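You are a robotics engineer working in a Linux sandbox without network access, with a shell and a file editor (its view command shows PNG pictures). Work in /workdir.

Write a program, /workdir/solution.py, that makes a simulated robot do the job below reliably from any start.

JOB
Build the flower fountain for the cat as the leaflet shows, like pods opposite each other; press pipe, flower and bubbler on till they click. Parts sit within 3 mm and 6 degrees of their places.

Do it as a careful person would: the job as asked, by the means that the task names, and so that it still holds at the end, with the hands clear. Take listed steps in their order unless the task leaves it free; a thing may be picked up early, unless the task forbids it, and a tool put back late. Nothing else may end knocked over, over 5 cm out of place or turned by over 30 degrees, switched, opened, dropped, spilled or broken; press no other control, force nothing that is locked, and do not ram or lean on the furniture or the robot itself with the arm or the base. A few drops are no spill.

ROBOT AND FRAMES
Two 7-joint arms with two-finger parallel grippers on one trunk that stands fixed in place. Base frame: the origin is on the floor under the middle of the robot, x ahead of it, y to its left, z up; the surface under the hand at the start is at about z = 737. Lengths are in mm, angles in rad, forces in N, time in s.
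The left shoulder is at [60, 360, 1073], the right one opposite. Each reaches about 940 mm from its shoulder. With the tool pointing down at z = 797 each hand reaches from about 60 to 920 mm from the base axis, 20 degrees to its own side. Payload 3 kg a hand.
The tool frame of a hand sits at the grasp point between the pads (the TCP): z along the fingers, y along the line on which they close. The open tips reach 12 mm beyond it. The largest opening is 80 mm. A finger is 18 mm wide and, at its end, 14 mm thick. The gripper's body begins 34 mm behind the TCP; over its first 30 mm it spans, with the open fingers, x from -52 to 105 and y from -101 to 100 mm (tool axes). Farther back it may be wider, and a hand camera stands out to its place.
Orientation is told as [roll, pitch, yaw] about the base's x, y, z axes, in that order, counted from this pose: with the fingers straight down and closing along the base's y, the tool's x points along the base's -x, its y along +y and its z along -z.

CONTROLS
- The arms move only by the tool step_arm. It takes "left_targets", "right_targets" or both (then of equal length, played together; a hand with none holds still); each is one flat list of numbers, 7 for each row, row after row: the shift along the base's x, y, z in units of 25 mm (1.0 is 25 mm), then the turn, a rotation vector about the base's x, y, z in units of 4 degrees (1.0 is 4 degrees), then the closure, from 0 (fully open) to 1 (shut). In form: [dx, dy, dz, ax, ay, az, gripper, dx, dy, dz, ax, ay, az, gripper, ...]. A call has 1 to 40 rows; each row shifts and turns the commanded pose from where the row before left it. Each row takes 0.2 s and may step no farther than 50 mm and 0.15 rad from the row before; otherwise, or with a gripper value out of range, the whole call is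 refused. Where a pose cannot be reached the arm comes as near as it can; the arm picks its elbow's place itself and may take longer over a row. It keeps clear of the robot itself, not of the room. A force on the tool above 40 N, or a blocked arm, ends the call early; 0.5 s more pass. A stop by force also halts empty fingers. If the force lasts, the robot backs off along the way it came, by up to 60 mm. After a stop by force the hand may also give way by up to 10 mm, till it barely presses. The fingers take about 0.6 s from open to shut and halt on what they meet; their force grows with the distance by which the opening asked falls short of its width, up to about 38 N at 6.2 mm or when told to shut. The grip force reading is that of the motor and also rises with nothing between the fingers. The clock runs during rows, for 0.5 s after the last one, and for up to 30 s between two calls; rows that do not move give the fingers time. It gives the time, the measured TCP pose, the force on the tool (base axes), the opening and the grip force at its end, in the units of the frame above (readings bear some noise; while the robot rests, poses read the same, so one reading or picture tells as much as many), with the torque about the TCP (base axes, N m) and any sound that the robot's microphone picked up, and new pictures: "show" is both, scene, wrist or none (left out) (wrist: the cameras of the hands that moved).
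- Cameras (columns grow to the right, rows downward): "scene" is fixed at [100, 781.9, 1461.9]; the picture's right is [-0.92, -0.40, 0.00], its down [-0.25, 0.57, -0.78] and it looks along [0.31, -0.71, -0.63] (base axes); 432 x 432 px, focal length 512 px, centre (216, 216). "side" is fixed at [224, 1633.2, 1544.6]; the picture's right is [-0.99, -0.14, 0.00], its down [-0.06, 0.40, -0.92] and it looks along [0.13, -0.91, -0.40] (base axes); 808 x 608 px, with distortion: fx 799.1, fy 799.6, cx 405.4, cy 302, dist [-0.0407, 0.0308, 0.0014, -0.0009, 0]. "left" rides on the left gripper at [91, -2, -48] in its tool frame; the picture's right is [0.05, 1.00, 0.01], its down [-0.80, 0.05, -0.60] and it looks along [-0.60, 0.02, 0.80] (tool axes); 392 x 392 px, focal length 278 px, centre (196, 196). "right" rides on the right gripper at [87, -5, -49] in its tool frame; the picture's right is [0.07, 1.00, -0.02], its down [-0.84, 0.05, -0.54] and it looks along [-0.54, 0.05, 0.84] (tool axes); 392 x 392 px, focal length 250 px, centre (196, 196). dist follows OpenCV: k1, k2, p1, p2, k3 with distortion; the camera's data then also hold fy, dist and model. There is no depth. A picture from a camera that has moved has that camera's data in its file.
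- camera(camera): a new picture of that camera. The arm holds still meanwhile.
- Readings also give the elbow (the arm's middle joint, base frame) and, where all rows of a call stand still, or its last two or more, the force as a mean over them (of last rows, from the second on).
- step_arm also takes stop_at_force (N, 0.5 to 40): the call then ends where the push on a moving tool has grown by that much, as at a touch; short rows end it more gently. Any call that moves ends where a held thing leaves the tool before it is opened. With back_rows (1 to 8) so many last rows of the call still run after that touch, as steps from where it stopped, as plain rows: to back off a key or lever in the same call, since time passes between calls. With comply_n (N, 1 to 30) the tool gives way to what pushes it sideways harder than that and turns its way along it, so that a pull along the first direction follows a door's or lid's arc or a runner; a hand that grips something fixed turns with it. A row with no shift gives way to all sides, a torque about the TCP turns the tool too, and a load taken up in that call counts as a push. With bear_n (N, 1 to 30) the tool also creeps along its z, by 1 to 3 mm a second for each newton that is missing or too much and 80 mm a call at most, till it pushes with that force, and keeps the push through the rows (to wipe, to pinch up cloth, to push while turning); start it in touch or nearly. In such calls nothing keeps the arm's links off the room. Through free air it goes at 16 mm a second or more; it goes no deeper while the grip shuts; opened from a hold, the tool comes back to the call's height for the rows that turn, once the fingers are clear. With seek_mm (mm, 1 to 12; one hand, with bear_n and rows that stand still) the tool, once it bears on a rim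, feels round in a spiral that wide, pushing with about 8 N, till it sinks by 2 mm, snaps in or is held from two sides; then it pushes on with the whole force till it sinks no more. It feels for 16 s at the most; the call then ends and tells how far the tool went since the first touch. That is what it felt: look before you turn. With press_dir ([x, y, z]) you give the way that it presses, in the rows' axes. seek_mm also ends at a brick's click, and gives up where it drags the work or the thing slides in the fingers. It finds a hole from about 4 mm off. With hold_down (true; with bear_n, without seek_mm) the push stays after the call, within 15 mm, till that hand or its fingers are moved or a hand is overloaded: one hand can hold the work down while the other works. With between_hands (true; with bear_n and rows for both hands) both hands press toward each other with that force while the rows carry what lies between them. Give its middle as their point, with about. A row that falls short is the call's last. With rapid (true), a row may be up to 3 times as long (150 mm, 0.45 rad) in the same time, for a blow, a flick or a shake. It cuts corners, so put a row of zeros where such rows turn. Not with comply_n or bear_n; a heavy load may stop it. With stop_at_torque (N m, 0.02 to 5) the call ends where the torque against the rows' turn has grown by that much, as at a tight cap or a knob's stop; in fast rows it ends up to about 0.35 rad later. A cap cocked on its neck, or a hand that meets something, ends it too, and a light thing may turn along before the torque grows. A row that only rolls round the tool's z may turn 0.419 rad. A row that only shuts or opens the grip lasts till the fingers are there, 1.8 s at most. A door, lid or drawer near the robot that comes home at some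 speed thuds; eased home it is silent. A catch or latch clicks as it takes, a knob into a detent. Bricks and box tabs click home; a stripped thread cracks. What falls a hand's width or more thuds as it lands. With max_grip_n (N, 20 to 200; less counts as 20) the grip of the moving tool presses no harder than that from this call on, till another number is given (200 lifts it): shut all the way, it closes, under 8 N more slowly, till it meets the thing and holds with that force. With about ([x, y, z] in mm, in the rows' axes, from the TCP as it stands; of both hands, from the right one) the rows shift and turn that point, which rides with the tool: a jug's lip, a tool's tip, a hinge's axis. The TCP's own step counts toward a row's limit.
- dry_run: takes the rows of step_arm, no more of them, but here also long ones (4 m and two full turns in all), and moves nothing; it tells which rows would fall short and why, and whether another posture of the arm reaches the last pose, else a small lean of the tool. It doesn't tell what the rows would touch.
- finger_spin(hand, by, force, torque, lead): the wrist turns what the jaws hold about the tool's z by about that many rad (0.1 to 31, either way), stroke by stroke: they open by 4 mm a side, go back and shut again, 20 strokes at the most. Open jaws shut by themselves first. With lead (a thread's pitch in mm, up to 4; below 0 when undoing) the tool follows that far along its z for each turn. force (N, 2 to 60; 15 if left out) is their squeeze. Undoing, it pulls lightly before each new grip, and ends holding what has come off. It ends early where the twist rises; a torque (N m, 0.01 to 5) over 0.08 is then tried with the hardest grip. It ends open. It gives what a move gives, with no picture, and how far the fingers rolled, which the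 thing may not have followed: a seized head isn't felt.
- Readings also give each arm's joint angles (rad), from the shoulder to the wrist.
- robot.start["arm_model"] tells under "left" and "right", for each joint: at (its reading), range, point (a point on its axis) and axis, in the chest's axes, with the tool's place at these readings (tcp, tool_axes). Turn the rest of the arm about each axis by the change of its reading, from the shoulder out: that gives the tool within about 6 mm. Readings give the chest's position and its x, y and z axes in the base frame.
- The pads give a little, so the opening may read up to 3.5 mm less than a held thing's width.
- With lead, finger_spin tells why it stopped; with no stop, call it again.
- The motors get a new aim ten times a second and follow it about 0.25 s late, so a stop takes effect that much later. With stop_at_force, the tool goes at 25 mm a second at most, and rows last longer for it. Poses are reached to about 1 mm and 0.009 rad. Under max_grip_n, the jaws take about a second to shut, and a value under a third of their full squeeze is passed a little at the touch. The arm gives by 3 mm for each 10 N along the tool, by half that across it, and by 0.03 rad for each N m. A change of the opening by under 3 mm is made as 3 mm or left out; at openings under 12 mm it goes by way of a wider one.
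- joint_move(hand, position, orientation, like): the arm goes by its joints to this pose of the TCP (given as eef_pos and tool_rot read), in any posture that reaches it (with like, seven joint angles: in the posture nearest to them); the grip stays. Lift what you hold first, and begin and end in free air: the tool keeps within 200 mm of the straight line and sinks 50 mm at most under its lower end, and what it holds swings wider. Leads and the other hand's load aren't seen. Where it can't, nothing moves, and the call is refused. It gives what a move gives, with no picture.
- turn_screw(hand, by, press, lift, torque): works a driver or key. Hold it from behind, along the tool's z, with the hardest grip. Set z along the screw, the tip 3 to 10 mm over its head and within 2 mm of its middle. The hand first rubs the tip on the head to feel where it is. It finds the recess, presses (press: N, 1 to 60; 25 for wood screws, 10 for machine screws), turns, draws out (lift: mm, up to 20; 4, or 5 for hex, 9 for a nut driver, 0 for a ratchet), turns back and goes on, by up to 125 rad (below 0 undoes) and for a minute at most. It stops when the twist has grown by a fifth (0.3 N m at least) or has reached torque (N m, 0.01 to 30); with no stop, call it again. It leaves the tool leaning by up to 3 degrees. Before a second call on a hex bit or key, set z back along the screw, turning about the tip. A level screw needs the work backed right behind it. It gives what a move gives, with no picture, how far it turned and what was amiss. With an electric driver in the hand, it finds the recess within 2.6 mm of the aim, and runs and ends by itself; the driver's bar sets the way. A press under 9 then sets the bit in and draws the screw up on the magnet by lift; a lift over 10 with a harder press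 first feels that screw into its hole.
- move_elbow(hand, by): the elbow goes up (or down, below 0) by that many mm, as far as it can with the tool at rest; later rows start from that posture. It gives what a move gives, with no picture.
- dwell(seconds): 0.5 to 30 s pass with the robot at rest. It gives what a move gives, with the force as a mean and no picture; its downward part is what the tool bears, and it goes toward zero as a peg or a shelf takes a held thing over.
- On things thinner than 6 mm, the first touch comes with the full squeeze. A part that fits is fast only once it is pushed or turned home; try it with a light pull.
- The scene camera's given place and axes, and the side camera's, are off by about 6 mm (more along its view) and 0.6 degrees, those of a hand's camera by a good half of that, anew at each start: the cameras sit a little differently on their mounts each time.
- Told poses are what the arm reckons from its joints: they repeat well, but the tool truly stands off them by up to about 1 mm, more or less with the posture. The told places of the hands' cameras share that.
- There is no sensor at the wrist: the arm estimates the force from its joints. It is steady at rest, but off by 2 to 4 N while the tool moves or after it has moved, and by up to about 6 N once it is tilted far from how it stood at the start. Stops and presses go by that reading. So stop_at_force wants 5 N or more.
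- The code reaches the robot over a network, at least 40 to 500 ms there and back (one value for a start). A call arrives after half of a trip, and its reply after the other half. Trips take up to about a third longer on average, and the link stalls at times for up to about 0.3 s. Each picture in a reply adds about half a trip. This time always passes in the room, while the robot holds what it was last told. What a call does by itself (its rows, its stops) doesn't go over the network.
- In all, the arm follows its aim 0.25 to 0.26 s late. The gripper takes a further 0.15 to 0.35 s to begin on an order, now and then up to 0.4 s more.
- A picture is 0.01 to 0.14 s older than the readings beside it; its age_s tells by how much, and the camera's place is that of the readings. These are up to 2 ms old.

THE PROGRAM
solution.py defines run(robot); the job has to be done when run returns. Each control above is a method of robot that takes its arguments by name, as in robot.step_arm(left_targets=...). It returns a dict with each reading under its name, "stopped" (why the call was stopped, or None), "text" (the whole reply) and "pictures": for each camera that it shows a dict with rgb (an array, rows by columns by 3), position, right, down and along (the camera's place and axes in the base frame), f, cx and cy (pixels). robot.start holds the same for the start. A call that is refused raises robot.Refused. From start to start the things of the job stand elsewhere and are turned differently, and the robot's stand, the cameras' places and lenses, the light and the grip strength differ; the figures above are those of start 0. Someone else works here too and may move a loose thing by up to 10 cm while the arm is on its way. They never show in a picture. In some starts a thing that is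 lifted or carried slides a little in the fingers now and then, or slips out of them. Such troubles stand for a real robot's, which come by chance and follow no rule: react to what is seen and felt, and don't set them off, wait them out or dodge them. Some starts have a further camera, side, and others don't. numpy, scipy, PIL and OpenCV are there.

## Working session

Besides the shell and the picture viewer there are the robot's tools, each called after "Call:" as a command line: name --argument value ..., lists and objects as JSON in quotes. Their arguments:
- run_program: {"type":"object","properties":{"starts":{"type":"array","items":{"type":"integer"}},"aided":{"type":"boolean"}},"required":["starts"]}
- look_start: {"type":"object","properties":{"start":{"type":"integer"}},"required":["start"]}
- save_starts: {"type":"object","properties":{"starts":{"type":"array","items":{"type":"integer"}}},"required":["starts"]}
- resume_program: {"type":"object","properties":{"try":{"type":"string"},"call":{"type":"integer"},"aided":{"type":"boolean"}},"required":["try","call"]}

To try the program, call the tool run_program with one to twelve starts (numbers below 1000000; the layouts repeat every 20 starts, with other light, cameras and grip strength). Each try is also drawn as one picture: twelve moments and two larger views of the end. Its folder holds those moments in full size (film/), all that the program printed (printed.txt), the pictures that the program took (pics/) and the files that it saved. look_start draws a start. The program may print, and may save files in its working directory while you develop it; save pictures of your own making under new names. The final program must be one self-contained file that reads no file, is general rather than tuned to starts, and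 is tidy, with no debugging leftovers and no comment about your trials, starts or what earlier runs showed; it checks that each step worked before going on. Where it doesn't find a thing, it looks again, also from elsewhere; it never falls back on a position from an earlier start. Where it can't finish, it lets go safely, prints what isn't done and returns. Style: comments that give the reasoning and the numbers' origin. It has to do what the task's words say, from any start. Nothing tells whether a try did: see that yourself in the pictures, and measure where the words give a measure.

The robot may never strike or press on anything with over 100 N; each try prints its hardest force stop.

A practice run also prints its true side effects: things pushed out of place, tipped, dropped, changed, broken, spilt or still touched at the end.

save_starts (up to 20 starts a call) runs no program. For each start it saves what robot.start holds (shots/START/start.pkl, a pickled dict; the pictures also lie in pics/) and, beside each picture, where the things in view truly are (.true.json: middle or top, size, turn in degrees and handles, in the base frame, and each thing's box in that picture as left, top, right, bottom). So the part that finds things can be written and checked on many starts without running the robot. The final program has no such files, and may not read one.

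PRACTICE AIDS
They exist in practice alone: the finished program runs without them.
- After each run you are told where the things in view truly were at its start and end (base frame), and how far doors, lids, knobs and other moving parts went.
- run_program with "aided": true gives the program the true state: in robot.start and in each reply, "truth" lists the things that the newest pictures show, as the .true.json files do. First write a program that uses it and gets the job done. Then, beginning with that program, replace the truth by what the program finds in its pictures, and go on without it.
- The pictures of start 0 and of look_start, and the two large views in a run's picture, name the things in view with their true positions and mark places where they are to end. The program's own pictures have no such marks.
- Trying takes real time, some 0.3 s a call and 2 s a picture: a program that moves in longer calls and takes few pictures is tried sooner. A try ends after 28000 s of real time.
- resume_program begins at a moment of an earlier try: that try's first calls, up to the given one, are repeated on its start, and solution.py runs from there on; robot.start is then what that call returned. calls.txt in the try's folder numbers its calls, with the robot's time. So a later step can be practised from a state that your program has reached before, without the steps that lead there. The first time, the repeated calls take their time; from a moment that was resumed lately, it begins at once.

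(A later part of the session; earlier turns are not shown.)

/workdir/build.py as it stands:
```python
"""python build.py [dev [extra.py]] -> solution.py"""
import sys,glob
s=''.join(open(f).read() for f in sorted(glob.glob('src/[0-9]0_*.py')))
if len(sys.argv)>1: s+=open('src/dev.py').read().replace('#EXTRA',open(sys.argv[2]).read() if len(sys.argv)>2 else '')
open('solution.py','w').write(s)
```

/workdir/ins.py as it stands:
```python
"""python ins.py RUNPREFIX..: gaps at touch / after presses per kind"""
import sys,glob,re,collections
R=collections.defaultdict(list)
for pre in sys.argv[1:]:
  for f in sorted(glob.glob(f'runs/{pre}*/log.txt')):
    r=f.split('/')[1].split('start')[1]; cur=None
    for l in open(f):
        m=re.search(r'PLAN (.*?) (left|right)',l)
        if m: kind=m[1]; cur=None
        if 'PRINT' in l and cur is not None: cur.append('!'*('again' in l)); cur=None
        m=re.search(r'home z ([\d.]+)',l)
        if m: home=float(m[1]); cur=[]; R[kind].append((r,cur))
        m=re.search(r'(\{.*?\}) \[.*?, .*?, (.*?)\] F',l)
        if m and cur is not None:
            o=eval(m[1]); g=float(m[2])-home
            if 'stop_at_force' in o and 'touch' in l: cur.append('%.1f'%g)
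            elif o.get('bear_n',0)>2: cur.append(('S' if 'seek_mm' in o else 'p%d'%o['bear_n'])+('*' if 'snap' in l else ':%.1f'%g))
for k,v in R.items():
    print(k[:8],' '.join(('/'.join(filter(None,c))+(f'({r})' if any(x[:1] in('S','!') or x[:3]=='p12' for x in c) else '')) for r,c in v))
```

Call:
run_program --starts '[122,125,128,132,133,134,135,136,137,138,139]' --aided true

```text
start 122: the program ran to its end; ended at 865 s after 543 calls; force stops 0; side effects: none; picture: runs/019_start122/film.png
truly, at the start (base frame, mm): fountain pump middle [403.0, -7.0, 761.0], turned -160.0 degrees; pump foam block middle [399.0, 309.0, 754.0], turned 176.0 degrees; pump foam block middle [748.0, 64.0, 754.0], turned -38.0 degrees; filter carrier middle [639.0, 293.0, 757.0], turned -32.0 degrees; charcoal pod middle [432.0, 443.0, 751.0], turned -88.0 degrees; resin pod middle [502.0, 285.0, 751.0], turned 168.0 degrees; charcoal pod middle [522.0, -345.0, 751.0], turned 100.0 degrees; resin pod middle [404.0, 75.0, 751.0], turned -156.0 degrees; drinking dish middle [589.0, -160.0, 755.0], turned -82.0 degrees; leaf collar middle [417.0, -224.0, 749.0], turned 91.0 degrees; riser pipe middle [544.0, -281.0, 796.0], turned -96.0 degrees; flower spout middle [565.0, 486.0, 751.0], turned -99.0 degrees; spout bubbler middle [470.0, 62.0, 751.0], turned 85.0 degrees; fountain basin middle [604.0, 88.0, 767.0], turned -90.0 degrees; fountain leaflet middle [882.0, 105.0, 873.0], turned -92.0 degrees
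truly, at the end (base frame, mm): fountain pump middle [604.0, 89.0, 767.0], turned -90.0 degrees; pump foam block middle [604.0, 126.0, 761.0], turned 90.0 degrees; pump foam block middle [604.0, 51.0, 761.0], turned 90.0 degrees; filter carrier middle [604.0, 89.0, 802.0], turned 0.0 degrees; charcoal pod middle [570.0, 56.0, 806.0], turned -133.0 degrees; resin pod middle [638.0, 55.0, 806.0], turned 153.0 degrees; charcoal pod middle [638.0, 124.0, 806.0], turned 145.0 degrees; resin pod middle [569.0, 123.0, 806.0], turned -157.0 degrees; drinking dish middle [604.0, 88.0, 827.0], turned -60.0 degrees; leaf collar middle [603.0, 90.0, 851.0], turned 126.0 degrees; riser pipe middle [604.0, 89.0, 825.0], turned -66.0 degrees; flower spout middle [604.0, 89.0, 874.0], turned -135.0 degrees; spout bubbler middle [604.0, 89.0, 888.0], turned 85.0 degrees
864 The fountain is built.

start 125: the program ran to its end; ended at 957 s after 562 calls; force stops 0; side effects: none; picture: runs/019_start125/film.png
truly, at the start (base frame, mm): fountain pump middle [645.0, -297.0, 754.0], turned -49.0 degrees; pump foam block middle [541.0, -44.0, 747.0], turned 35.0 degrees; pump foam block middle [498.0, -7.0, 747.0], turned 6.0 degrees; filter carrier middle [770.0, 286.0, 750.0], turned 21.0 degrees; charcoal pod middle [553.0, -469.0, 744.0], turned -124.0 degrees; resin pod middle [525.0, 312.0, 744.0], turned 32.0 degrees; charcoal pod middle [614.0, 80.0, 744.0], turned 15.0 degrees; resin pod middle [516.0, -405.0, 744.0], turned 109.0 degrees; drinking dish middle [780.0, -278.0, 748.0], turned 166.0 degrees; leaf collar middle [700.0, 111.0, 741.0], turned 125.0 degrees; riser pipe middle [679.0, -425.0, 789.0], turned -92.0 degrees; flower spout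 middle [576.0, 7.0, 744.0], turned 5.0 degrees; spout bubbler middle [580.0, -144.0, 744.0], turned -109.0 degrees; fountain basin middle [749.0, -72.0, 759.0], turned -133.0 degrees
truly, at the end (base frame, mm): fountain pump middle [749.0, -72.0, 760.0], turned 46.0 degrees; pump foam block middle [724.0, -99.0, 753.0], turned 47.0 degrees; pump foam block middle [775.0, -45.0, 753.0], turned 47.0 degrees; filter carrier middle [749.0, -72.0, 795.0], turned -134.0 degrees; charcoal pod middle [748.0, -24.0, 799.0], turned -79.0 degrees; resin pod middle [701.0, -73.0, 799.0], turned 3.0 degrees; charcoal pod middle [750.0, -120.0, 799.0], turned 16.0 degrees; resin pod middle [798.0, -71.0, 799.0], turned 125.0 degrees; drinking dish middle [750.0, -72.0, 820.0], turned -179.0 degrees; leaf collar middle [749.0, -70.0, 843.0], turned 118.0 degrees; riser pipe middle [749.0, -72.0, 817.0], turned -61.0 degrees; flower spout middle [749.0, -72.0, 866.0], turned 1.0 degrees; spout bubbler middle [749.0, -72.0, 880.0], turned -109.0 degrees
957 The fountain is built.

start 128: the program ran to its end; ended at 823 s after 516 calls; force stops 0; side effects: none; picture: runs/019_start128/film.png
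truly, at the start (base frame, mm): fountain pump middle [524.0, 55.0, 761.0], turned -173.0 degrees; pump foam block middle [548.0, 10.0, 754.0], turned 128.0 degrees; pump foam block middle [443.0, 125.0, 754.0], turned -70.0 degrees; filter carrier middle [752.0, -182.0, 757.0], turned -92.0 degrees; charcoal pod middle [494.0, 175.0, 751.0], turned 126.0 degrees; resin pod middle [516.0, 362.0, 751.0], turned 145.0 degrees; charcoal pod middle [701.0, 240.0, 751.0], turned -92.0 degrees; resin pod middle [902.0, -272.0, 751.0], turned -26.0 degrees; drinking dish middle [518.0, 498.0, 755.0], turned -87.0 degrees; leaf collar middle [594.0, -139.0, 749.0], turned 21.0 degrees; riser pipe middle [739.0, -307.0, 796.0], turned -92.0 degrees; flower spout middle [604.0, 287.0, 751.0], turned -61.0 degrees; spout bubbler middle [529.0, -69.0, 751.0], turned -67.0 degrees; fountain basin middle [726.0, 69.0, 766.0], turned -40.0 degrees
truly, at the end (base frame, mm): fountain pump middle [726.0, 69.0, 767.0], turned 140.0 degrees; pump foam block middle [754.0, 46.0, 760.0], turned 140.0 degrees; pump foam block middle [698.0, 93.0, 760.0], turned -40.0 degrees; filter carrier middle [726.0, 69.0, 802.0], turned 139.0 degrees; charcoal pod middle [730.0, 21.0, 806.0], turned 115.0 degrees; resin pod middle [774.0, 73.0, 806.0], turned 104.0 degrees; charcoal pod middle [723.0, 116.0, 806.0], turned 32.0 degrees; resin pod middle [678.0, 65.0, 806.0], turned -22.0 degrees; drinking dish middle [727.0, 68.0, 827.0], turned -131.0 degrees; leaf collar middle [729.0, 70.0, 851.0], turned 31.0 degrees; riser pipe middle [726.0, 69.0, 824.0], turned -58.0 degrees; flower spout middle [726.0, 69.0, 874.0], turned -86.0 degrees; spout bubbler middle [726.0, 69.0, 887.0], turned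 -47.0 degrees
823 The fountain is built.

start 132: the program ran to its end; ended at 728 s after 507 calls; force stops 0; side effects: none; picture: runs/019_start132/film.png
truly, at the start (base frame, mm): fountain pump middle [449.0, 454.0, 753.0], turned 174.0 degrees; pump foam block middle [359.0, 95.0, 746.0], turned -123.0 degrees; pump foam block middle [651.0, 278.0, 746.0], turned 137.0 degrees; filter carrier middle [662.0, -112.0, 749.0], turned 171.0 degrees; charcoal pod middle [357.0, 414.0, 743.0], turned -32.0 degrees; resin pod middle [374.0, 194.0, 743.0], turned -68.0 degrees; charcoal pod middle [508.0, -195.0, 743.0], turned -111.0 degrees; resin pod middle [410.0, 59.0, 743.0], turned -58.0 degrees; drinking dish middle [593.0, 411.0, 747.0], turned -80.0 degrees; leaf collar middle [493.0, -111.0, 740.0], turned -77.0 degrees; riser pipe middle [582.0, -242.0, 788.0], turned -86.0 degrees; flower spout middle [391.0, -234.0, 743.0], turned 108.0 degrees; spout bubbler middle [468.0, 651.0, 743.0], turned -171.0 degrees; fountain basin middle [557.0, 172.0, 758.0], turned -79.0 degrees
truly, at the end (base frame, mm): fountain pump middle [557.0, 172.0, 759.0], turned 101.0 degrees; pump foam block middle [550.0, 209.0, 752.0], turned -79.0 degrees; pump foam block middle [564.0, 137.0, 752.0], turned 101.0 degrees; filter carrier middle [557.0, 173.0, 794.0], turned 101.0 degrees; charcoal pod middle [517.0, 200.0, 798.0], turned -135.0 degrees; resin pod middle [530.0, 134.0, 798.0], turned -56.0 degrees; charcoal pod middle [596.0, 146.0, 798.0], turned -86.0 degrees; resin pod middle [584.0, 212.0, 798.0], turned -31.0 degrees; drinking dish middle [557.0, 172.0, 819.0], turned -109.0 degrees; leaf collar middle [558.0, 171.0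, 842.0], turned -43.0 degrees; riser pipe middle [557.0, 172.0, 816.0], turned -44.0 degrees; flower spout middle [557.0, 172.0, 865.0], turned 146.0 degrees; spout bubbler middle [557.0, 172.0, 879.0], turned 140.0 degrees; rinsing beaker middle [594.0, -956.0, 768.0], turned -86.0 degrees
728 The fountain is built.

start 133: the program ran to its end; ended at 924 s after 565 calls; force stops 0; side effects: none; picture: runs/019_start133/film.png
truly, at the start (base frame, mm): fountain pump middle [407.0, 149.0, 752.0], turned 5.0 degrees; pump foam block middle [421.0, 294.0, 745.0], turned -97.0 degrees; pump foam block middle [347.0, 492.0, 745.0], turned -71.0 degrees; filter carrier middle [688.0, -71.0, 748.0], turned 95.0 degrees; charcoal pod middle [383.0, 433.0, 742.0], turned -96.0 degrees; resin pod middle [439.0, 15.0, 742.0], turned 1.0 degrees; charcoal pod middle [550.0, -81.0, 742.0], turned 139.0 degrees; resin pod middle [540.0, -300.0, 742.0], turned -46.0 degrees; drinking dish middle [602.0, 366.0, 746.0], turned -66.0 degrees; leaf collar middle [710.0, -293.0, 739.0], turned 156.0 degrees; riser pipe middle [680.0, -222.0, 787.0], turned -77.0 degrees; flower spout middle [463.0, -60.0, 742.0], turned -132.0 degrees; spout bubbler middle [447.0, 107.0, 742.0], turned 34.0 degrees; fountain basin middle [603.0, 114.0, 757.0], turned -63.0 degrees; fountain leaflet middle [886.0, 324.0, 864.0], turned -72.0 degrees
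truly, at the end (base frame, mm): fountain pump middle [604.0, 115.0, 758.0], turned -63.0 degrees; pump foam block middle [620.0, 81.0, 751.0], turned -63.0 degrees; pump foam block middle [587.0, 148.0, 751.0], turned -63.0 degrees; filter carrier middle [604.0, 114.0, 793.0], turned -153.0 degrees; charcoal pod middle [649.0, 99.0, 797.0], turned -129.0 degrees; resin pod middle [589.0, 69.0, 797.0], turned -3.0 degrees; charcoal pod middle [559.0, 129.0, 797.0], turned 151.0 degrees; resin pod middle [619.0, 160.0, 797.0], turned -4.0 degrees; drinking dish middle [604.0, 115.0, 818.0], turned -93.0 degrees; leaf collar middle [602.0, 114.0, 841.0], turned -172.0 degrees; riser pipe middle [604.0, 115.0, 815.0], turned -51.0 degrees; flower spout middle [604.0, 115.0, 864.0], turned -108.0 degrees; spout bubbler middle [604.0, 115.0, 878.0], turned 46.0 degrees
357 the filter carrier slipped out of the fingers.
924 The fountain is built.

start 134: the program ran to its end; ended at 840 s after 501 calls; force stops 0; side effects: none; picture: runs/019_start134/film.png
truly, at the start (base frame, mm): fountain pump middle [603.0, -204.0, 759.0], turned -18.0 degrees; pump foam block middle [484.0, -99.0, 752.0], turned -74.0 degrees; pump foam block middle [543.0, 55.0, 752.0], turned 83.0 degrees; filter carrier middle [708.0, 125.0, 755.0], turned -62.0 degrees; charcoal pod middle [534.0, -48.0, 749.0], turned -175.0 degrees; resin pod middle [470.0, -318.0, 749.0], turned 175.0 degrees; charcoal pod middle [778.0, 329.0, 749.0], turned 85.0 degrees; resin pod middle [529.0, 316.0, 749.0], turned -67.0 degrees; drinking dish middle [725.0, -343.0, 753.0], turned -11.0 degrees; leaf collar middle [612.0, 352.0, 746.0], turned -101.0 degrees; riser pipe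 middle [616.0, -463.0, 794.0], turned -114.0 degrees; flower spout middle [527.0, -402.0, 749.0], turned -114.0 degrees; spout bubbler middle [442.0, -159.0, 749.0], turned -173.0 degrees; fountain basin middle [683.0, -84.0, 764.0], turned -108.0 degrees; fountain leaflet middle [985.0, -143.0, 870.0], turned -97.0 degrees
truly, at the end (base frame, mm): fountain pump middle [684.0, -84.0, 765.0], turned 72.0 degrees; pump foam block middle [671.0, -119.0, 758.0], turned -108.0 degrees; pump foam block middle [694.0, -49.0, 758.0], turned 72.0 degrees; filter carrier middle [684.0, -84.0, 800.0], turned -18.0 degrees; charcoal pod middle [662.0, -41.0, 804.0], turned -73.0 degrees; resin pod middle [726.0, -62.0, 804.0], turned -173.0 degrees; charcoal pod middle [705.0, -126.0, 804.0], turned 52.0 degrees; resin pod middle [641.0, -105.0, 804.0], turned -100.0 degrees; drinking dish middle [684.0, -84.0, 825.0], turned 12.0 degrees; leaf collar middle [682.0, -85.0, 848.0], turned -143.0 degrees; riser pipe middle [684.0, -84.0, 822.0], turned -87.0 degrees; flower spout middle [684.0, -84.0, 871.0], turned -62.0 degrees; spout bubbler middle [684.0, -84.0, 885.0], turned -176.0 degrees
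840 The fountain is built.

start 135: the program ran to its end; ended at 848 s after 568 calls; force stops 0; side effects: none; picture: runs/019_start135/film.png
truly, at the start (base frame, mm): fountain pump middle [503.0, -166.0, 753.0], turned -164.0 degrees; pump foam block middle [519.0, 406.0, 746.0], turned 84.0 degrees; pump foam block middle [769.0, -258.0, 746.0], turned 40.0 degrees; filter carrier middle [709.0, 354.0, 749.0], turned -175.0 degrees; charcoal pod middle [528.0, 290.0, 743.0], turned -63.0 degrees; resin pod middle [469.0, 31.0, 743.0], turned 5.0 degrees; charcoal pod middle [524.0, 117.0, 743.0], turned 85.0 degrees; resin pod middle [545.0, 207.0, 743.0], turned 43.0 degrees; drinking dish middle [678.0, -133.0, 747.0], turned -14.0 degrees; leaf collar middle [477.0, -245.0, 741.0], turned -167.0 degrees; riser pipe middle [685.0, -289.0, 788.0], turned -87.0 degrees; flower spout middle [465.0, 296.0, 743.0], turned -8.0 degrees; spout bubbler middle [508.0, -337.0, 743.0], turned -68.0 degrees; fountain basin middle [735.0, 88.0, 758.0], turned -76.0 degrees
truly, at the end (base frame, mm): fountain pump middle [735.0, 88.0, 759.0], turned 104.0 degrees; pump foam block middle [744.0, 53.0, 752.0], turned 104.0 degrees; pump foam block middle [726.0, 125.0, 752.0], turned 104.0 degrees; filter carrier middle [735.0, 88.0, 794.0], turned 104.0 degrees; charcoal pod middle [694.0, 112.0, 798.0], turned -94.0 degrees; resin pod middle [711.0, 47.0, 798.0], turned 20.0 degrees; charcoal pod middle [776.0, 63.0, 798.0], turned 84.0 degrees; resin pod middle [759.0, 129.0, 798.0], turned 42.0 degrees; drinking dish middle [735.0, 88.0, 819.0], turned -1.0 degrees; leaf collar middle [734.0, 87.0, 843.0], turned -148.0 degrees; riser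 pipe middle [735.0, 88.0, 816.0], turned -58.0 degrees; flower spout middle [735.0, 88.0, 866.0], turned -31.0 degrees; spout bubbler middle [735.0, 88.0, 879.0], turned 50.0 degrees
112 the pump is not where it was.
848 The fountain is built.

start 136: the program ran to its end; ended at 1188 s after 623 calls; force stops 0; side effects: none; picture: runs/019_start136/film.png
truly, at the start (base frame, mm): fountain pump middle [743.0, 327.0, 771.0], turned -92.0 degrees; pump foam block middle [762.0, -14.0, 764.0], turned 123.0 degrees; pump foam block middle [575.0, 239.0, 764.0], turned 1.0 degrees; filter carrier middle [675.0, -294.0, 767.0], turned 173.0 degrees; charcoal pod middle [494.0, -70.0, 761.0], turned 52.0 degrees; resin pod middle [430.0, -115.0, 761.0], turned -69.0 degrees; charcoal pod middle [432.0, -469.0, 761.0], turned -149.0 degrees; resin pod middle [582.0, 79.0, 761.0], turned -136.0 degrees; drinking dish middle [757.0, 160.0, 765.0], turned -25.0 degrees; leaf collar middle [439.0, -277.0, 758.0], turned -111.0 degrees; riser pipe middle [580.0, -429.0, 806.0], turned -98.0 degrees; flower spout middle [678.0, -524.0, 761.0], turned -18.0 degrees; spout bubbler middle [638.0, 345.0, 761.0], turned 162.0 degrees; fountain basin middle [634.0, -101.0, 776.0], turned -52.0 degrees; fountain leaflet middle [939.0, -33.0, 883.0], turned -99.0 degrees
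truly, at the end (base frame, mm): fountain pump middle [634.0, -101.0, 777.0], turned -52.0 degrees; pump foam block middle [612.0, -72.0, 770.0], turned 128.0 degrees; pump foam block middle [656.0, -130.0, 770.0], turned -54.0 degrees; filter carrier middle [634.0, -101.0, 812.0], turned -142.0 degrees; charcoal pod middle [629.0, -149.0, 816.0], turned 165.0 degrees; resin pod middle [587.0, -94.0, 816.0], turned -46.0 degrees; charcoal pod middle [640.0, -52.0, 816.0], turned -97.0 degrees; resin pod middle [682.0, -106.0, 816.0], turned 161.0 degrees; drinking dish middle [634.0, -101.0, 837.0], turned -37.0 degrees; leaf collar middle [635.0, -103.0, 860.0], turned -87.0 degrees; riser pipe middle [634.0, -101.0, 834.0], turned -73.0 degrees; flower spout middle [634.0, -101.0, 883.0], turned 38.0 degrees; spout bubbler middle [634.0, -101.0, 897.0], turned 126.0 degrees
166 the pump slipped out of the fingers.
493 the pipe slipped out of the fingers.
1188 The fountain is built.

start 137: the program ran to its end; ended at 885 s after 563 calls; force stops 0; side effects: none; picture: runs/019_start137/film.png
truly, at the start (base frame, mm): fountain pump middle [439.0, 29.0, 764.0], turned -58.0 degrees; pump foam block middle [434.0, -39.0, 757.0], turned -48.0 degrees; pump foam block middle [428.0, 353.0, 757.0], turned 56.0 degrees; filter carrier middle [664.0, -185.0, 760.0], turned 9.0 degrees; charcoal pod middle [484.0, -209.0, 754.0], turned -78.0 degrees; resin pod middle [322.0, 418.0, 754.0], turned -4.0 degrees; charcoal pod middle [352.0, 257.0, 754.0], turned -103.0 degrees; resin pod middle [505.0, -398.0, 754.0], turned -106.0 degrees; drinking dish middle [713.0, 342.0, 758.0], turned -107.0 degrees; leaf collar middle [506.0, 311.0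, 751.0], turned 25.0 degrees; riser pipe middle [642.0, -353.0, 799.0], turned -94.0 degrees; flower spout middle [422.0, -347.0, 754.0], turned 24.0 degrees; spout bubbler middle [451.0, 159.0, 754.0], turned -166.0 degrees; fountain basin middle [629.0, 24.0, 769.0], turned -40.0 degrees; fountain leaflet middle [901.0, -6.0, 876.0], turned -82.0 degrees
truly, at the end (base frame, mm): fountain pump middle [629.0, 24.0, 770.0], turned -40.0 degrees; pump foam block middle [658.0, 0.0, 763.0], turned -41.0 degrees; pump foam block middle [601.0, 48.0, 763.0], turned -40.0 degrees; filter carrier middle [630.0, 24.0, 805.0], turned 50.0 degrees; charcoal pod middle [634.0, -25.0, 809.0], turned -57.0 degrees; resin pod middle [678.0, 28.0, 809.0], turned -14.0 degrees; charcoal pod middle [626.0, 71.0, 809.0], turned -128.0 degrees; resin pod middle [582.0, 20.0, 809.0], turned -55.0 degrees; drinking dish middle [629.0, 24.0, 830.0], turned -145.0 degrees; leaf collar middle [632.0, 24.0, 853.0], turned -5.0 degrees; riser pipe middle [629.0, 24.0, 827.0], turned -60.0 degrees; flower spout middle [629.0, 24.0, 876.0], turned 50.0 degrees; spout bubbler middle [629.0, 24.0, 890.0], turned 168.0 degrees
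344 the filter carrier is not where it was.
885 The fountain is built.

start 138: the program ran to its end; ended at 848 s after 534 calls; force stops 0; side effects: none; picture: runs/019_start138/film.png
truly, at the start (base frame, mm): fountain pump middle [526.0, -270.0, 756.0], turned -109.0 degrees; pump foam block middle [598.0, 242.0, 749.0], turned 154.0 degrees; pump foam block middle [570.0, 158.0, 749.0], turned -76.0 degrees; filter carrier middle [641.0, -353.0, 752.0], turned -68.0 degrees; charcoal pod middle [807.0, -427.0, 746.0], turned -93.0 degrees; resin pod middle [512.0, -29.0, 746.0], turned 14.0 degrees; charcoal pod middle [434.0, -413.0, 746.0], turned 135.0 degrees; resin pod middle [520.0, -465.0, 746.0], turned -91.0 degrees; drinking dish middle [791.0, 224.0, 750.0], turned 98.0 degrees; leaf collar middle [471.0, -117.0, 743.0], turned 40.0 degrees; riser pipe middle [586.0, -467.0, 791.0], turned -102.0 degrees; flower spout middle [605.0, 34.0, 746.0], turned -12.0 degrees; spout bubbler middle [517.0, 160.0, 746.0], turned -4.0 degrees; fountain basin middle [667.0, -142.0, 761.0], turned -132.0 degrees
truly, at the end (base frame, mm): fountain pump middle [667.0, -142.0, 762.0], turned -132.0 degrees; pump foam block middle [692.0, -114.0, 755.0], turned 48.0 degrees; pump foam block middle [642.0, -170.0, 755.0], turned -132.0 degrees; filter carrier middle [667.0, -142.0, 797.0], turned -42.0 degrees; charcoal pod middle [664.0, -94.0, 801.0], turned -60.0 degrees; resin pod middle [619.0, -144.0, 801.0], turned 2.0 degrees; charcoal pod middle [670.0, -190.0, 801.0], turned 138.0 degrees; resin pod middle [716.0, -139.0, 801.0], turned -39.0 degrees; drinking dish middle [667.0, -142.0, 822.0], turned 63.0 degrees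; leaf collar middle [669.0, -142.0, 845.0], turned 11.0 degrees; riser pipe middle [667.0, -142.0, 819.0], turned -68.0 degrees; flower spout middle [667.0, -142.0, 868.0], turned 3.0 degrees; spout bubbler middle [667.0, -142.0, 882.0], turned -31.0 degrees
558 the resin pod is not where it was.
848 The fountain is built.

start 139: the program ran to its end; ended at 932 s after 549 calls; force stops 0; side effects: none; picture: runs/019_start139/film.png
truly, at the start (base frame, mm): fountain pump middle [512.0, -78.0, 752.0], turned 11.0 degrees; pump foam block middle [470.0, 278.0, 745.0], turned -110.0 degrees; pump foam block middle [472.0, 511.0, 745.0], turned 163.0 degrees; filter carrier middle [742.0, -169.0, 748.0], turned 53.0 degrees; charcoal pod middle [444.0, -43.0, 742.0], turned -35.0 degrees; resin pod middle [450.0, 17.0, 742.0], turned -2.0 degrees; charcoal pod middle [551.0, -293.0, 742.0], turned 10.0 degrees; resin pod middle [546.0, -214.0, 742.0], turned 4.0 degrees; drinking dish middle [697.0, 326.0, 746.0], turned -110.0 degrees; leaf collar middle [409.0, 467.0, 740.0], turned 50.0 degrees; riser pipe middle [650.0, -299.0, 787.0], turned -84.0 degrees; flower spout middle [410.0, 364.0, 742.0], turned -102.0 degrees; spout bubbler middle [441.0, 117.0, 742.0], turned 161.0 degrees; fountain basin middle [644.0, 31.0, 757.0], turned -29.0 degrees
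truly, at the end (base frame, mm): fountain pump middle [644.0, 31.0, 758.0], turned -28.0 degrees; pump foam block middle [611.0, 49.0, 751.0], turned 151.0 degrees; pump foam block middle [676.0, 13.0, 751.0], turned 151.0 degrees; filter carrier middle [645.0, 31.0, 793.0], turned 151.0 degrees; charcoal pod middle [658.0, -16.0, 797.0], turned -19.0 degrees; resin pod middle [691.0, 44.0, 797.0], turned -16.0 degrees; charcoal pod middle [631.0, 78.0, 797.0], turned 41.0 degrees; resin pod middle [598.0, 18.0, 797.0], turned 20.0 degrees; drinking dish middle [645.0, 32.0, 818.0], turned -134.0 degrees; leaf collar middle [647.0, 32.0, 842.0], turned 6.0 degrees; riser pipe middle [644.0, 31.0, 815.0], turned -51.0 degrees; flower spout middle [644.0, 31.0, 864.0], turned -119.0 degrees; spout bubbler middle [644.0, 31.0, 878.0], turned 147.0 degrees
264 the foam block is not where it was.
932 The fountain is built.
```

```bash
cd /workdir && cp -r src src_019 && python sup.py 019 | tail -12; python ins.py 019 | tail -14; python build.py dev x_drop.py
```

```text
pick_up  charcoal p n 44 sup min 0.79 (019/133 611.2) med 0.97 xy max 1.4 (019/136 724.3) z -1.0
pick_up  drinking d n 22 sup min 0.90 (019/122 669.8) med 0.96 xy max 1.2 (019/133 741.2) z -1.6
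pick_up  filter car n 30 sup min 0.18 (019/137 343.7) med 0.92 xy max 68.9 (019/137 343.7) z 3.0
pick_up  flower     n 22 sup min 0.75 (019/137 813.2) med 0.88 xy max 1.5 (019/133 855.9) z 0.7
pick_up  foam block n 49 sup min 0.10 (019/139 264.0) med 0.95 xy max 32.0 (019/139 264.0) z -0.9
pick_up  leaf colla n 22 sup min 0.73 (019/135 724.8) med 0.87 xy max 1.1 (019/134 705.0) z 1.3
pick_up  pipe       n 24 sup min 0.58 (019/136 616.5) med 0.79 xy max 1.8 (019/137 301.4) z -6.5
pick_up  pump       n 25 sup min 0.14 (019/135 111.5) med 0.99 xy max 45.3 (019/135 111.5) z 1.0
pick_up  resin pod  n 45 sup min 0.05 (019/138 558.2) med 0.86 xy max 44.0 (019/138 558.2) z 0.8
sight_fo basin      n 94 sup min 0.62 (019/125 250.7) med 0.85 xy max 1.7 (019/133 285.6) z 0.5
sight_fo drinking d n 55 sup min 0.72 (019/125 909.9) med 0.96 xy max 1.6 (019/138 727.2) z 0.7
sight_fo filter car n111 sup min 0.59 (019/136 955.7) med 0.81 xy max 1.6 (019/138 553.5) z 0.7
pump 0.0 -1.4 -0.3 0.4 -0.7 -0.3 0.5 !(136) -0.3 0.3 -0.1 5.1/p12:-0.4(139)
foam blo 0.0 -0.2 -1.1 -1.2 -0.3 -0.5 0.0 -0.3 -0.1 -0.3 0.5 -0.8 -0.2 -0.9 -0.8 6.6/p12:0.8(136) -0.1 0.0 -0.9 -0.4 0.2 -0.7
pipe 1.1/p20:0.6/p30* -0.3/p20:-0.7/p30* 0.7/p20:0.4/p30* 1.5/p20:0.8/p30* 0.9/p20:0.5/p30* -0.7/p20:-1.1/p30* 10.5/p12:0.7/p20*(135) !(136) 2.2/p20* 0.1/p20:-0.2/p30* 0.6/p20:0.1/p30* 1.1/p20:0.7/p30*
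filter c 0.0 -0.6 -0.3 -0.4 3.3 0.6 0.1 1.8 0.4 0.2 -0.1
charcoal 0.0 -1.1 -1.0 -1.1 -0.3 -0.2 -0.7 6.3 -0.8 -0.4 5.7/p12:-0.1(134) -0.6 0.4 -0.3 0.9 1.0 -0.6 0.1 -0.6 -0.2 0.3 -0.2
resin po 0.1 -1.1 -1.0 0.8 -0.2 -0.6 0.7 0.1 -0.5 -0.4 -0.4 -0.1 -0.4 6.3/p12:0.1(135) 0.0 4.8 -0.5 0.5 -0.3 0.1 -0.1 0.3
drinking -1.3 -1.0 -0.4 0.5 -0.3 -0.2 0.0 2.4 0.0 -1.0 -0.7
leaf col -1.1 0.4 0.4 0.7 -1.1 -0.8 -0.3 -0.4 0.6 0.1 -0.5
flower 0.7/p20* 0.1/p20* 1.2/p20:1.0/p30* 2.3/p20* 1.3/p20* 0.9/p20:0.4/p30* 1.9/p20* 1.9/p20* 0.8/p20* 1.3/p20:0.8/p30* 1.1/p20*
bubbler 2.0/p20* 0.9/p20:0.5/p30* 1.9/p20:1.6/p30* 2.7/p20* 1.8/p20* 1.8/p20* 2.5/p20* 1.5/p20* 1.4/p20* 2.0/p20* 2.2/p20*
```

Call:
run_program --starts '[112,113,114,117,118,119,120,141]' --aided true

```text
start 112: the program ran to its end; ended at 1716 s after 843 calls; force stops 0; side effects: none; picture: runs/020_start112/film.png
truly, at the start (base frame, mm): fountain pump middle [449.0, 454.0, 764.0], turned 174.0 degrees; pump foam block middle [359.0, 95.0, 757.0], turned -123.0 degrees; pump foam block middle [651.0, 278.0, 757.0], turned 137.0 degrees; filter carrier middle [662.0, -112.0, 760.0], turned 171.0 degrees; charcoal pod middle [357.0, 414.0, 754.0], turned -32.0 degrees; resin pod middle [374.0, 194.0, 754.0], turned -68.0 degrees; charcoal pod middle [508.0, -195.0, 754.0], turned -111.0 degrees; resin pod middle [410.0, 59.0, 754.0], turned -58.0 degrees; drinking dish middle [593.0, 411.0, 758.0], turned -80.0 degrees; leaf collar middle [493.0, -111.0, 752.0], turned -77.0 degrees; riser pipe middle [582.0, -242.0, 799.0], turned -86.0 degrees; flower spout middle [391.0, -234.0, 754.0], turned 108.0 degrees; spout bubbler middle [468.0, 651.0, 754.0], turned -171.0 degrees; fountain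 leaflet middle [875.0, 113.0, 876.0], turned -87.0 degrees; fountain basin middle [557.0, 172.0, 769.0], turned -79.0 degrees
truly, at the end (base frame, mm): fountain pump middle [589.0, 186.0, 770.0], turned 61.0 degrees; pump foam block middle [571.0, 153.0, 763.0], turned -119.0 degrees; pump foam block middle [607.0, 219.0, 763.0], turned 61.0 degrees; filter carrier middle [662.0, -112.0, 760.0], turned 171.0 degrees; charcoal pod middle [357.0, 414.0, 754.0], turned -32.0 degrees; resin pod middle [374.0, 194.0, 754.0], turned -68.0 degrees; charcoal pod middle [508.0, -195.0, 754.0], turned -111.0 degrees; resin pod middle [410.0, 59.0, 754.0], turned -58.0 degrees; drinking dish middle [593.0, 411.0, 758.0], turned -80.0 degrees; leaf collar middle [493.0, -111.0, 752.0], turned -77.0 degrees; riser pipe middle [613.0, 135.0, 757.0], turned 115.0 degrees; flower spout middle [391.0, -234.0, 754.0], turned 108.0 degrees; spout bubbler middle [468.0, 651.0, 754.0], turned -171.0 degrees; rinsing beaker middle [594.0, -956.0, 779.0], turned -86.0 degrees
144 DROP pump z50.
247 the pump is not where it was.
418 DROP foam blo z64.
664 DROP foam blo z64.
818 DROP pipe z64.
946 the pipe slipped out of the fingers.
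1064 the pipe slipped out of the fingers.
1167 the pipe is not where it was.
1282 the grip missed the pipe.
1359 no hand can get at the pipe.
1498 the pipe slipped out of the fingers.
1615 the grip missed the pipe.
1620 the right arm fell short: out of reach.
1692 no hand can get at the pipe.
1716 Not built in: pipe, filter carrier, charcoal pod, resin pod, charcoal pod, resin pod, drinking dish, leaf collar, flower, bubbler

start 113: the program ran to its end; ended at 2139 s after 1158 calls; force stops 0; side effects: none; picture: runs/020_start113/film.png
truly, at the start (base frame, mm): fountain pump middle [407.0, 149.0, 760.0], turned 5.0 degrees; pump foam block middle [421.0, 294.0, 753.0], turned -97.0 degrees; pump foam block middle [347.0, 492.0, 753.0], turned -71.0 degrees; filter carrier middle [688.0, -71.0, 756.0], turned 95.0 degrees; charcoal pod middle [383.0, 433.0, 750.0], turned -96.0 degrees; resin pod middle [439.0, 15.0, 750.0], turned 1.0 degrees; charcoal pod middle [550.0, -81.0, 750.0], turned 139.0 degrees; resin pod middle [540.0, -300.0, 750.0], turned -46.0 degrees; drinking dish middle [602.0, 366.0, 754.0], turned -66.0 degrees; leaf collar middle [710.0, -293.0, 747.0], turned 156.0 degrees; riser pipe middle [680.0, -222.0, 795.0], turned -77.0 degrees; flower spout middle [463.0, -60.0, 750.0], turned -132.0 degrees; spout bubbler middle [447.0, 107.0, 749.0], turned 34.0 degrees; fountain basin middle [603.0, 114.0, 765.0], turned -63.0 degrees; fountain leaflet middle [886.0, 324.0, 871.0], turned -72.0 degrees
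truly, at the end (base frame, mm): 
202 DROP foam blo z50.
385 DROP foam blo z50.
788 DROP resin po z50.
1033 DROP charcoal z50.
1398 DROP flower z144.
1549 DROP bubbler z50.
2139 Not built in: bubbler

start 114: the program ran to its end; ended at 1535 s after 838 calls; force stops 1, the hardest at 48 N; side effects: none; picture: runs/020_start114/film.png
truly, at the start (base frame, mm): fountain pump middle [603.0, -204.0, 764.0], turned -18.0 degrees; pump foam block middle [484.0, -99.0, 757.0], turned -74.0 degrees; pump foam block middle [543.0, 55.0, 757.0], turned 83.0 degrees; filter carrier middle [708.0, 125.0, 760.0], turned -62.0 degrees; charcoal pod middle [534.0, -48.0, 754.0], turned -175.0 degrees; resin pod middle [470.0, -318.0, 754.0], turned 175.0 degrees; charcoal pod middle [778.0, 329.0, 754.0], turned 85.0 degrees; resin pod middle [529.0, 316.0, 754.0], turned -67.0 degrees; drinking dish middle [725.0, -343.0, 758.0], turned -11.0 degrees; leaf collar middle [612.0, 352.0, 751.0], turned -101.0 degrees; riser pipe middle [616.0, -463.0, 799.0], turned -114.0 degrees; flower spout middle [527.0, -402.0, 754.0], turned -114.0 degrees; spout bubbler middle [442.0, -159.0, 754.0], turned -173.0 degrees; fountain basin middle [683.0, -84.0, 769.0], turned -108.0 degrees
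truly, at the end (base frame, mm): fountain pump middle [683.0, -84.0, 770.0], turned -108.0 degrees; pump foam block middle [672.0, -119.0, 763.0], turned 73.0 degrees; pump foam block middle [694.0, -48.0, 763.0], turned 72.0 degrees; filter carrier middle [683.0, -84.0, 805.0], turned 162.0 degrees; charcoal pod middle [704.0, -127.0, 809.0], turned 178.0 degrees; resin pod middle [726.0, -62.0, 809.0], turned -173.0 degrees; charcoal pod middle [661.0, -42.0, 809.0], turned 29.0 degrees; resin pod middle [640.0, -106.0, 809.0], turned -101.0 degrees; drinking dish middle [683.0, -83.0, 830.0], turned 11.0 degrees; leaf collar middle [682.0, -85.0, 853.0], turned -145.0 degrees; riser pipe middle [683.0, -84.0, 827.0], turned -89.0 degrees; flower spout middle [579.0, -216.0, 754.0], turned 12.0 degrees; spout bubbler middle [442.0, -159.0, 754.0], turned -173.0 degrees
144 DROP pump z64.
409 DROP foam blo z65.
625 DROP pipe z50.
879 DROP charcoal z144.
1081 the charcoal pod is not where it was.
1416 DROP flower z144.
1521 the left arm finds no way.
1521 the left arm finds no way.
1521 the left arm finds no way.
1521 the left arm finds no way.
1521 the left arm finds no way.
1521 the left arm finds no way.
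1521 the left arm finds no way.
1521 the left arm finds no way.
1521 the left arm finds no way.
1535 Not built in: flower, bubbler

start 117: the program ran to its end; ended at 2552 s after 1476 calls; force stops 0; side effects: none; picture: runs/020_start117/film.png
truly, at the start (base frame, mm): fountain pump middle [439.0, 29.0, 767.0], turned -58.0 degrees; pump foam block middle [434.0, -39.0, 760.0], turned -48.0 degrees; pump foam block middle [428.0, 353.0, 760.0], turned 56.0 degrees; filter carrier middle [664.0, -185.0, 763.0], turned 9.0 degrees; charcoal pod middle [484.0, -209.0, 757.0], turned -78.0 degrees; resin pod middle [322.0, 418.0, 757.0], turned -4.0 degrees; charcoal pod middle [352.0, 257.0, 757.0], turned -103.0 degrees; resin pod middle [505.0, -398.0, 757.0], turned -106.0 degrees; drinking dish middle [713.0, 342.0, 761.0], turned -107.0 degrees; leaf collar middle [506.0, 311.0, 754.0], turned 25.0 degrees; riser pipe middle [642.0, -353.0, 802.0], turned -94.0 degrees; flower spout middle [422.0, -347.0, 757.0], turned 24.0 degrees; spout bubbler middle [451.0, 159.0, 757.0], turned -166.0 degrees; fountain basin middle [629.0, 24.0, 772.0], turned -40.0 degrees; fountain leaflet middle [901.0, -6.0, 879.0], turned -82.0 degrees
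truly, at the end (base frame, mm): 
251 DROP foam blo z64.
441 DROP foam blo z65.
700 DROP filter c z144.
767 no filter carrier is to be seen.
923 DROP charcoal z91.
1098 DROP resin po z49.
1337 the resin pod is not where it was.
1658 the resin pod is not where it was.
1766 DROP resin po z50.
1903 DROP drinking z143.
2038 DROP leaf col z144.
2188 DROP flower z50.
2332 DROP bubbler z50.
2552 The fountain is built.

start 118: the program ran to its end; ended at 1488 s after 896 calls; force stops 1, the hardest at 40 N; side effects: none; picture: runs/020_start118/film.png
truly, at the start (base frame, mm): fountain pump middle [526.0, -270.0, 770.0], turned -109.0 degrees; pump foam block middle [598.0, 242.0, 763.0], turned 154.0 degrees; pump foam block middle [570.0, 158.0, 763.0], turned -76.0 degrees; filter carrier middle [641.0, -353.0, 766.0], turned -68.0 degrees; charcoal pod middle [807.0, -427.0, 760.0], turned -93.0 degrees; resin pod middle [512.0, -29.0, 760.0], turned 14.0 degrees; charcoal pod middle [434.0, -413.0, 760.0], turned 135.0 degrees; resin pod middle [520.0, -465.0, 760.0], turned -91.0 degrees; drinking dish middle [791.0, 224.0, 764.0], turned 98.0 degrees; leaf collar middle [471.0, -117.0, 757.0], turned 40.0 degrees; riser pipe middle [586.0, -467.0, 805.0], turned -102.0 degrees; flower spout middle [605.0, 34.0, 760.0], turned -12.0 degrees; spout bubbler middle [517.0, 160.0, 760.0], turned -4.0 degrees; fountain basin middle [667.0, -142.0, 775.0], turned -132.0 degrees; fountain leaflet middle [1002.0, -61.0, 882.0], turned -104.0 degrees
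truly, at the end (base frame, mm): 
196 DROP foam blo z50.
382 DROP foam blo z50.
629 the filter carrier is not where it was.
793 the resin pod is not where it was.
917 DROP charcoal z148.
1065 DROP drinking z50.
1267 DROP flower z144.
1373 the flower slipped out of the fingers.
1474 the left arm finds no way.
1474 the left arm finds no way.
1474 the left arm finds no way.
1474 the left arm finds no way.
1474 the left arm finds no way.
1474 the left arm finds no way.
1474 the left arm finds no way.
1474 the left arm finds no way.
1488 Not built in: flower, bubbler

start 119: the program ran to its end; ended at 1628 s after 1084 calls; force stops 0; side effects: none; picture: runs/020_start119/film.png
truly, at the start (base frame, mm): fountain pump middle [512.0, -78.0, 761.0], turned 11.0 degrees; pump foam block middle [470.0, 278.0, 754.0], turned -110.0 degrees; pump foam block middle [472.0, 511.0, 754.0], turned 163.0 degrees; filter carrier middle [742.0, -169.0, 757.0], turned 53.0 degrees; charcoal pod middle [444.0, -43.0, 751.0], turned -35.0 degrees; resin pod middle [450.0, 17.0, 751.0], turned -2.0 degrees; charcoal pod middle [551.0, -293.0, 751.0], turned 10.0 degrees; resin pod middle [546.0, -214.0, 751.0], turned 4.0 degrees; drinking dish middle [697.0, 326.0, 755.0], turned -110.0 degrees; leaf collar middle [409.0, 467.0, 749.0], turned 50.0 degrees; riser pipe middle [650.0, -299.0, 796.0], turned -84.0 degrees; flower spout middle [410.0, 364.0, 751.0], turned -102.0 degrees; spout bubbler middle [441.0, 117.0, 751.0], turned 161.0 degrees; fountain basin middle [644.0, 31.0, 766.0], turned -29.0 degrees; fountain leaflet middle [940.0, 144.0, 873.0], turned -85.0 degrees
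truly, at the end (base frame, mm): fountain pump middle [644.0, 31.0, 767.0], turned -29.0 degrees; pump foam block middle [611.0, 49.0, 760.0], turned 151.0 degrees; pump foam block middle [676.0, 14.0, 760.0], turned 151.0 degrees; filter carrier middle [644.0, 30.0, 802.0], turned 152.0 degrees; charcoal pod middle [630.0, 75.0, 806.0], turned -26.0 degrees; resin pod middle [690.0, 44.0, 806.0], turned -15.0 degrees; charcoal pod middle [658.0, -15.0, 806.0], turned -46.0 degrees; resin pod middle [599.0, 16.0, 806.0], turned 21.0 degrees; drinking dish middle [697.0, 326.0, 755.0], turned -110.0 degrees; leaf collar middle [409.0, 467.0, 749.0], turned 50.0 degrees; riser pipe middle [644.0, 31.0, 824.0], turned -52.0 degrees; flower spout middle [410.0, 364.0, 751.0], turned -102.0 degrees; spout bubbler middle [441.0, 117.0, 751.0], turned 161.0 degrees
133 DROP pump z50.
372 DROP foam blo z50.
436 the fountain is not where it was.
508 the fountain is not where it was.
765 DROP charcoal z144.
1128 the fountain is not where it was.
1169 the fountain is not where it was.
1225 the fountain is not where it was.
1281 the fountain is not where it was.
1338 the fountain is not where it was.
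1390 the fountain is not where it was.
1450 the fountain is not where it was.
1503 the fountain is not where it was.
1563 the fountain is not where it was.
1621 the fountain is not where it was.
1628 Not built in: drinking dish, leaf collar, flower, bubbler

start 120: the program ran to its end; ended at 1492 s after 840 calls; force stops 0; side effects: none; picture: runs/020_start120/film.png
truly, at the start (base frame, mm): fountain pump middle [569.0, 82.0, 755.0], turned -14.0 degrees; pump foam block middle [385.0, 265.0, 748.0], turned 128.0 degrees; pump foam block middle [577.0, -257.0, 748.0], turned -4.0 degrees; filter carrier middle [665.0, -385.0, 751.0], turned 170.0 degrees; charcoal pod middle [448.0, 143.0, 745.0], turned 103.0 degrees; resin pod middle [392.0, -147.0, 745.0], turned 72.0 degrees; charcoal pod middle [519.0, -245.0, 745.0], turned 61.0 degrees; resin pod middle [368.0, 13.0, 745.0], turned 113.0 degrees; drinking dish middle [648.0, 243.0, 749.0], turned 75.0 degrees; leaf collar middle [380.0, 94.0, 743.0], turned -15.0 degrees; riser pipe middle [501.0, -427.0, 790.0], turned -88.0 degrees; flower spout middle [388.0, -421.0, 745.0], turned -15.0 degrees; spout bubbler middle [453.0, 432.0, 745.0], turned 175.0 degrees; fountain basin middle [536.0, -100.0, 760.0], turned -52.0 degrees; fountain leaflet middle [839.0, -81.0, 867.0], turned -101.0 degrees
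truly, at the end (base frame, mm): fountain pump middle [536.0, -99.0, 761.0], turned -52.0 degrees; pump foam block middle [514.0, -71.0, 754.0], turned 128.0 degrees; pump foam block middle [558.0, -129.0, 754.0], turned -52.0 degrees; filter carrier middle [536.0, -99.0, 796.0], turned -142.0 degrees; charcoal pod middle [478.0, 121.0, 754.0], turned 0.0 degrees; resin pod middle [392.0, -147.0, 745.0], turned 72.0 degrees; charcoal pod middle [542.0, -52.0, 800.0], turned 26.0 degrees; resin pod middle [488.0, -93.0, 800.0], turned 91.0 degrees; drinking dish middle [648.0, 243.0, 749.0], turned 75.0 degrees; leaf collar middle [380.0, 94.0, 743.0], turned -15.0 degrees; riser pipe middle [536.0, -99.0, 818.0], turned -51.0 degrees; flower spout middle [388.0, -421.0, 745.0], turned -15.0 degrees; spout bubbler middle [453.0, 432.0, 745.0], turned 175.0 degrees
265 DROP foam blo z64.
511 the charcoal pod is not where it was.
582 DROP charcoal z91.
983 the right arm finds no way.
1492 Not built in: charcoal pod, resin pod, drinking dish, leaf collar, flower, bubbler

start 141: the program ran to its end; ended at 1182 s after 743 calls; force stops 0; side effects: none; picture: runs/020_start141/film.png
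truly, at the start (base frame, mm): fountain pump middle [373.0, 26.0, 751.0], turned 25.0 degrees; pump foam block middle [352.0, -177.0, 744.0], turned -52.0 degrees; pump foam block middle [412.0, 360.0, 744.0], turned 27.0 degrees; filter carrier middle [620.0, -188.0, 747.0], turned -3.0 degrees; charcoal pod middle [368.0, 435.0, 741.0], turned 179.0 degrees; resin pod middle [454.0, -109.0, 741.0], turned -123.0 degrees; charcoal pod middle [392.0, 196.0, 741.0], turned -57.0 degrees; resin pod middle [366.0, -290.0, 741.0], turned -78.0 degrees; drinking dish middle [530.0, 235.0, 745.0], turned -166.0 degrees; leaf collar middle [565.0, 393.0, 739.0], turned 80.0 degrees; riser pipe middle [558.0, -327.0, 786.0], turned -88.0 degrees; flower spout middle [424.0, -236.0, 741.0], turned -145.0 degrees; spout bubbler middle [334.0, 160.0, 741.0], turned 20.0 degrees; fountain basin middle [531.0, 22.0, 756.0], turned -128.0 degrees; fountain leaflet middle [823.0, -62.0, 863.0], turned -89.0 degrees
truly, at the end (base frame, mm): fountain pump middle [531.0, 22.0, 757.0], turned 52.0 degrees; pump foam block middle [553.0, 51.0, 750.0], turned 52.0 degrees; pump foam block middle [508.0, -7.0, 750.0], turned 52.0 degrees; filter carrier middle [531.0, 22.0, 792.0], turned 52.0 degrees; charcoal pod middle [537.0, -26.0, 796.0], turned 126.0 degrees; resin pod middle [579.0, 27.0, 796.0], turned -146.0 degrees; charcoal pod middle [526.0, 69.0, 796.0], turned -65.0 degrees; resin pod middle [484.0, 17.0, 796.0], turned -56.0 degrees; drinking dish middle [530.0, 22.0, 817.0], turned 172.0 degrees; leaf collar middle [532.0, 23.0, 841.0], turned 52.0 degrees; riser pipe middle [531.0, 22.0, 814.0], turned -61.0 degrees; flower spout middle [531.0, 22.0, 863.0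], turned -128.0 degrees; spout bubbler middle [531.0, 22.0, 877.0], turned -2.0 degrees
134 DROP pump z64.
319 the fountain is not where it was.
438 DROP pipe z64.
956 the fountain is not where it was.
1014 DROP flower z121.
1182 The fountain is built.
```

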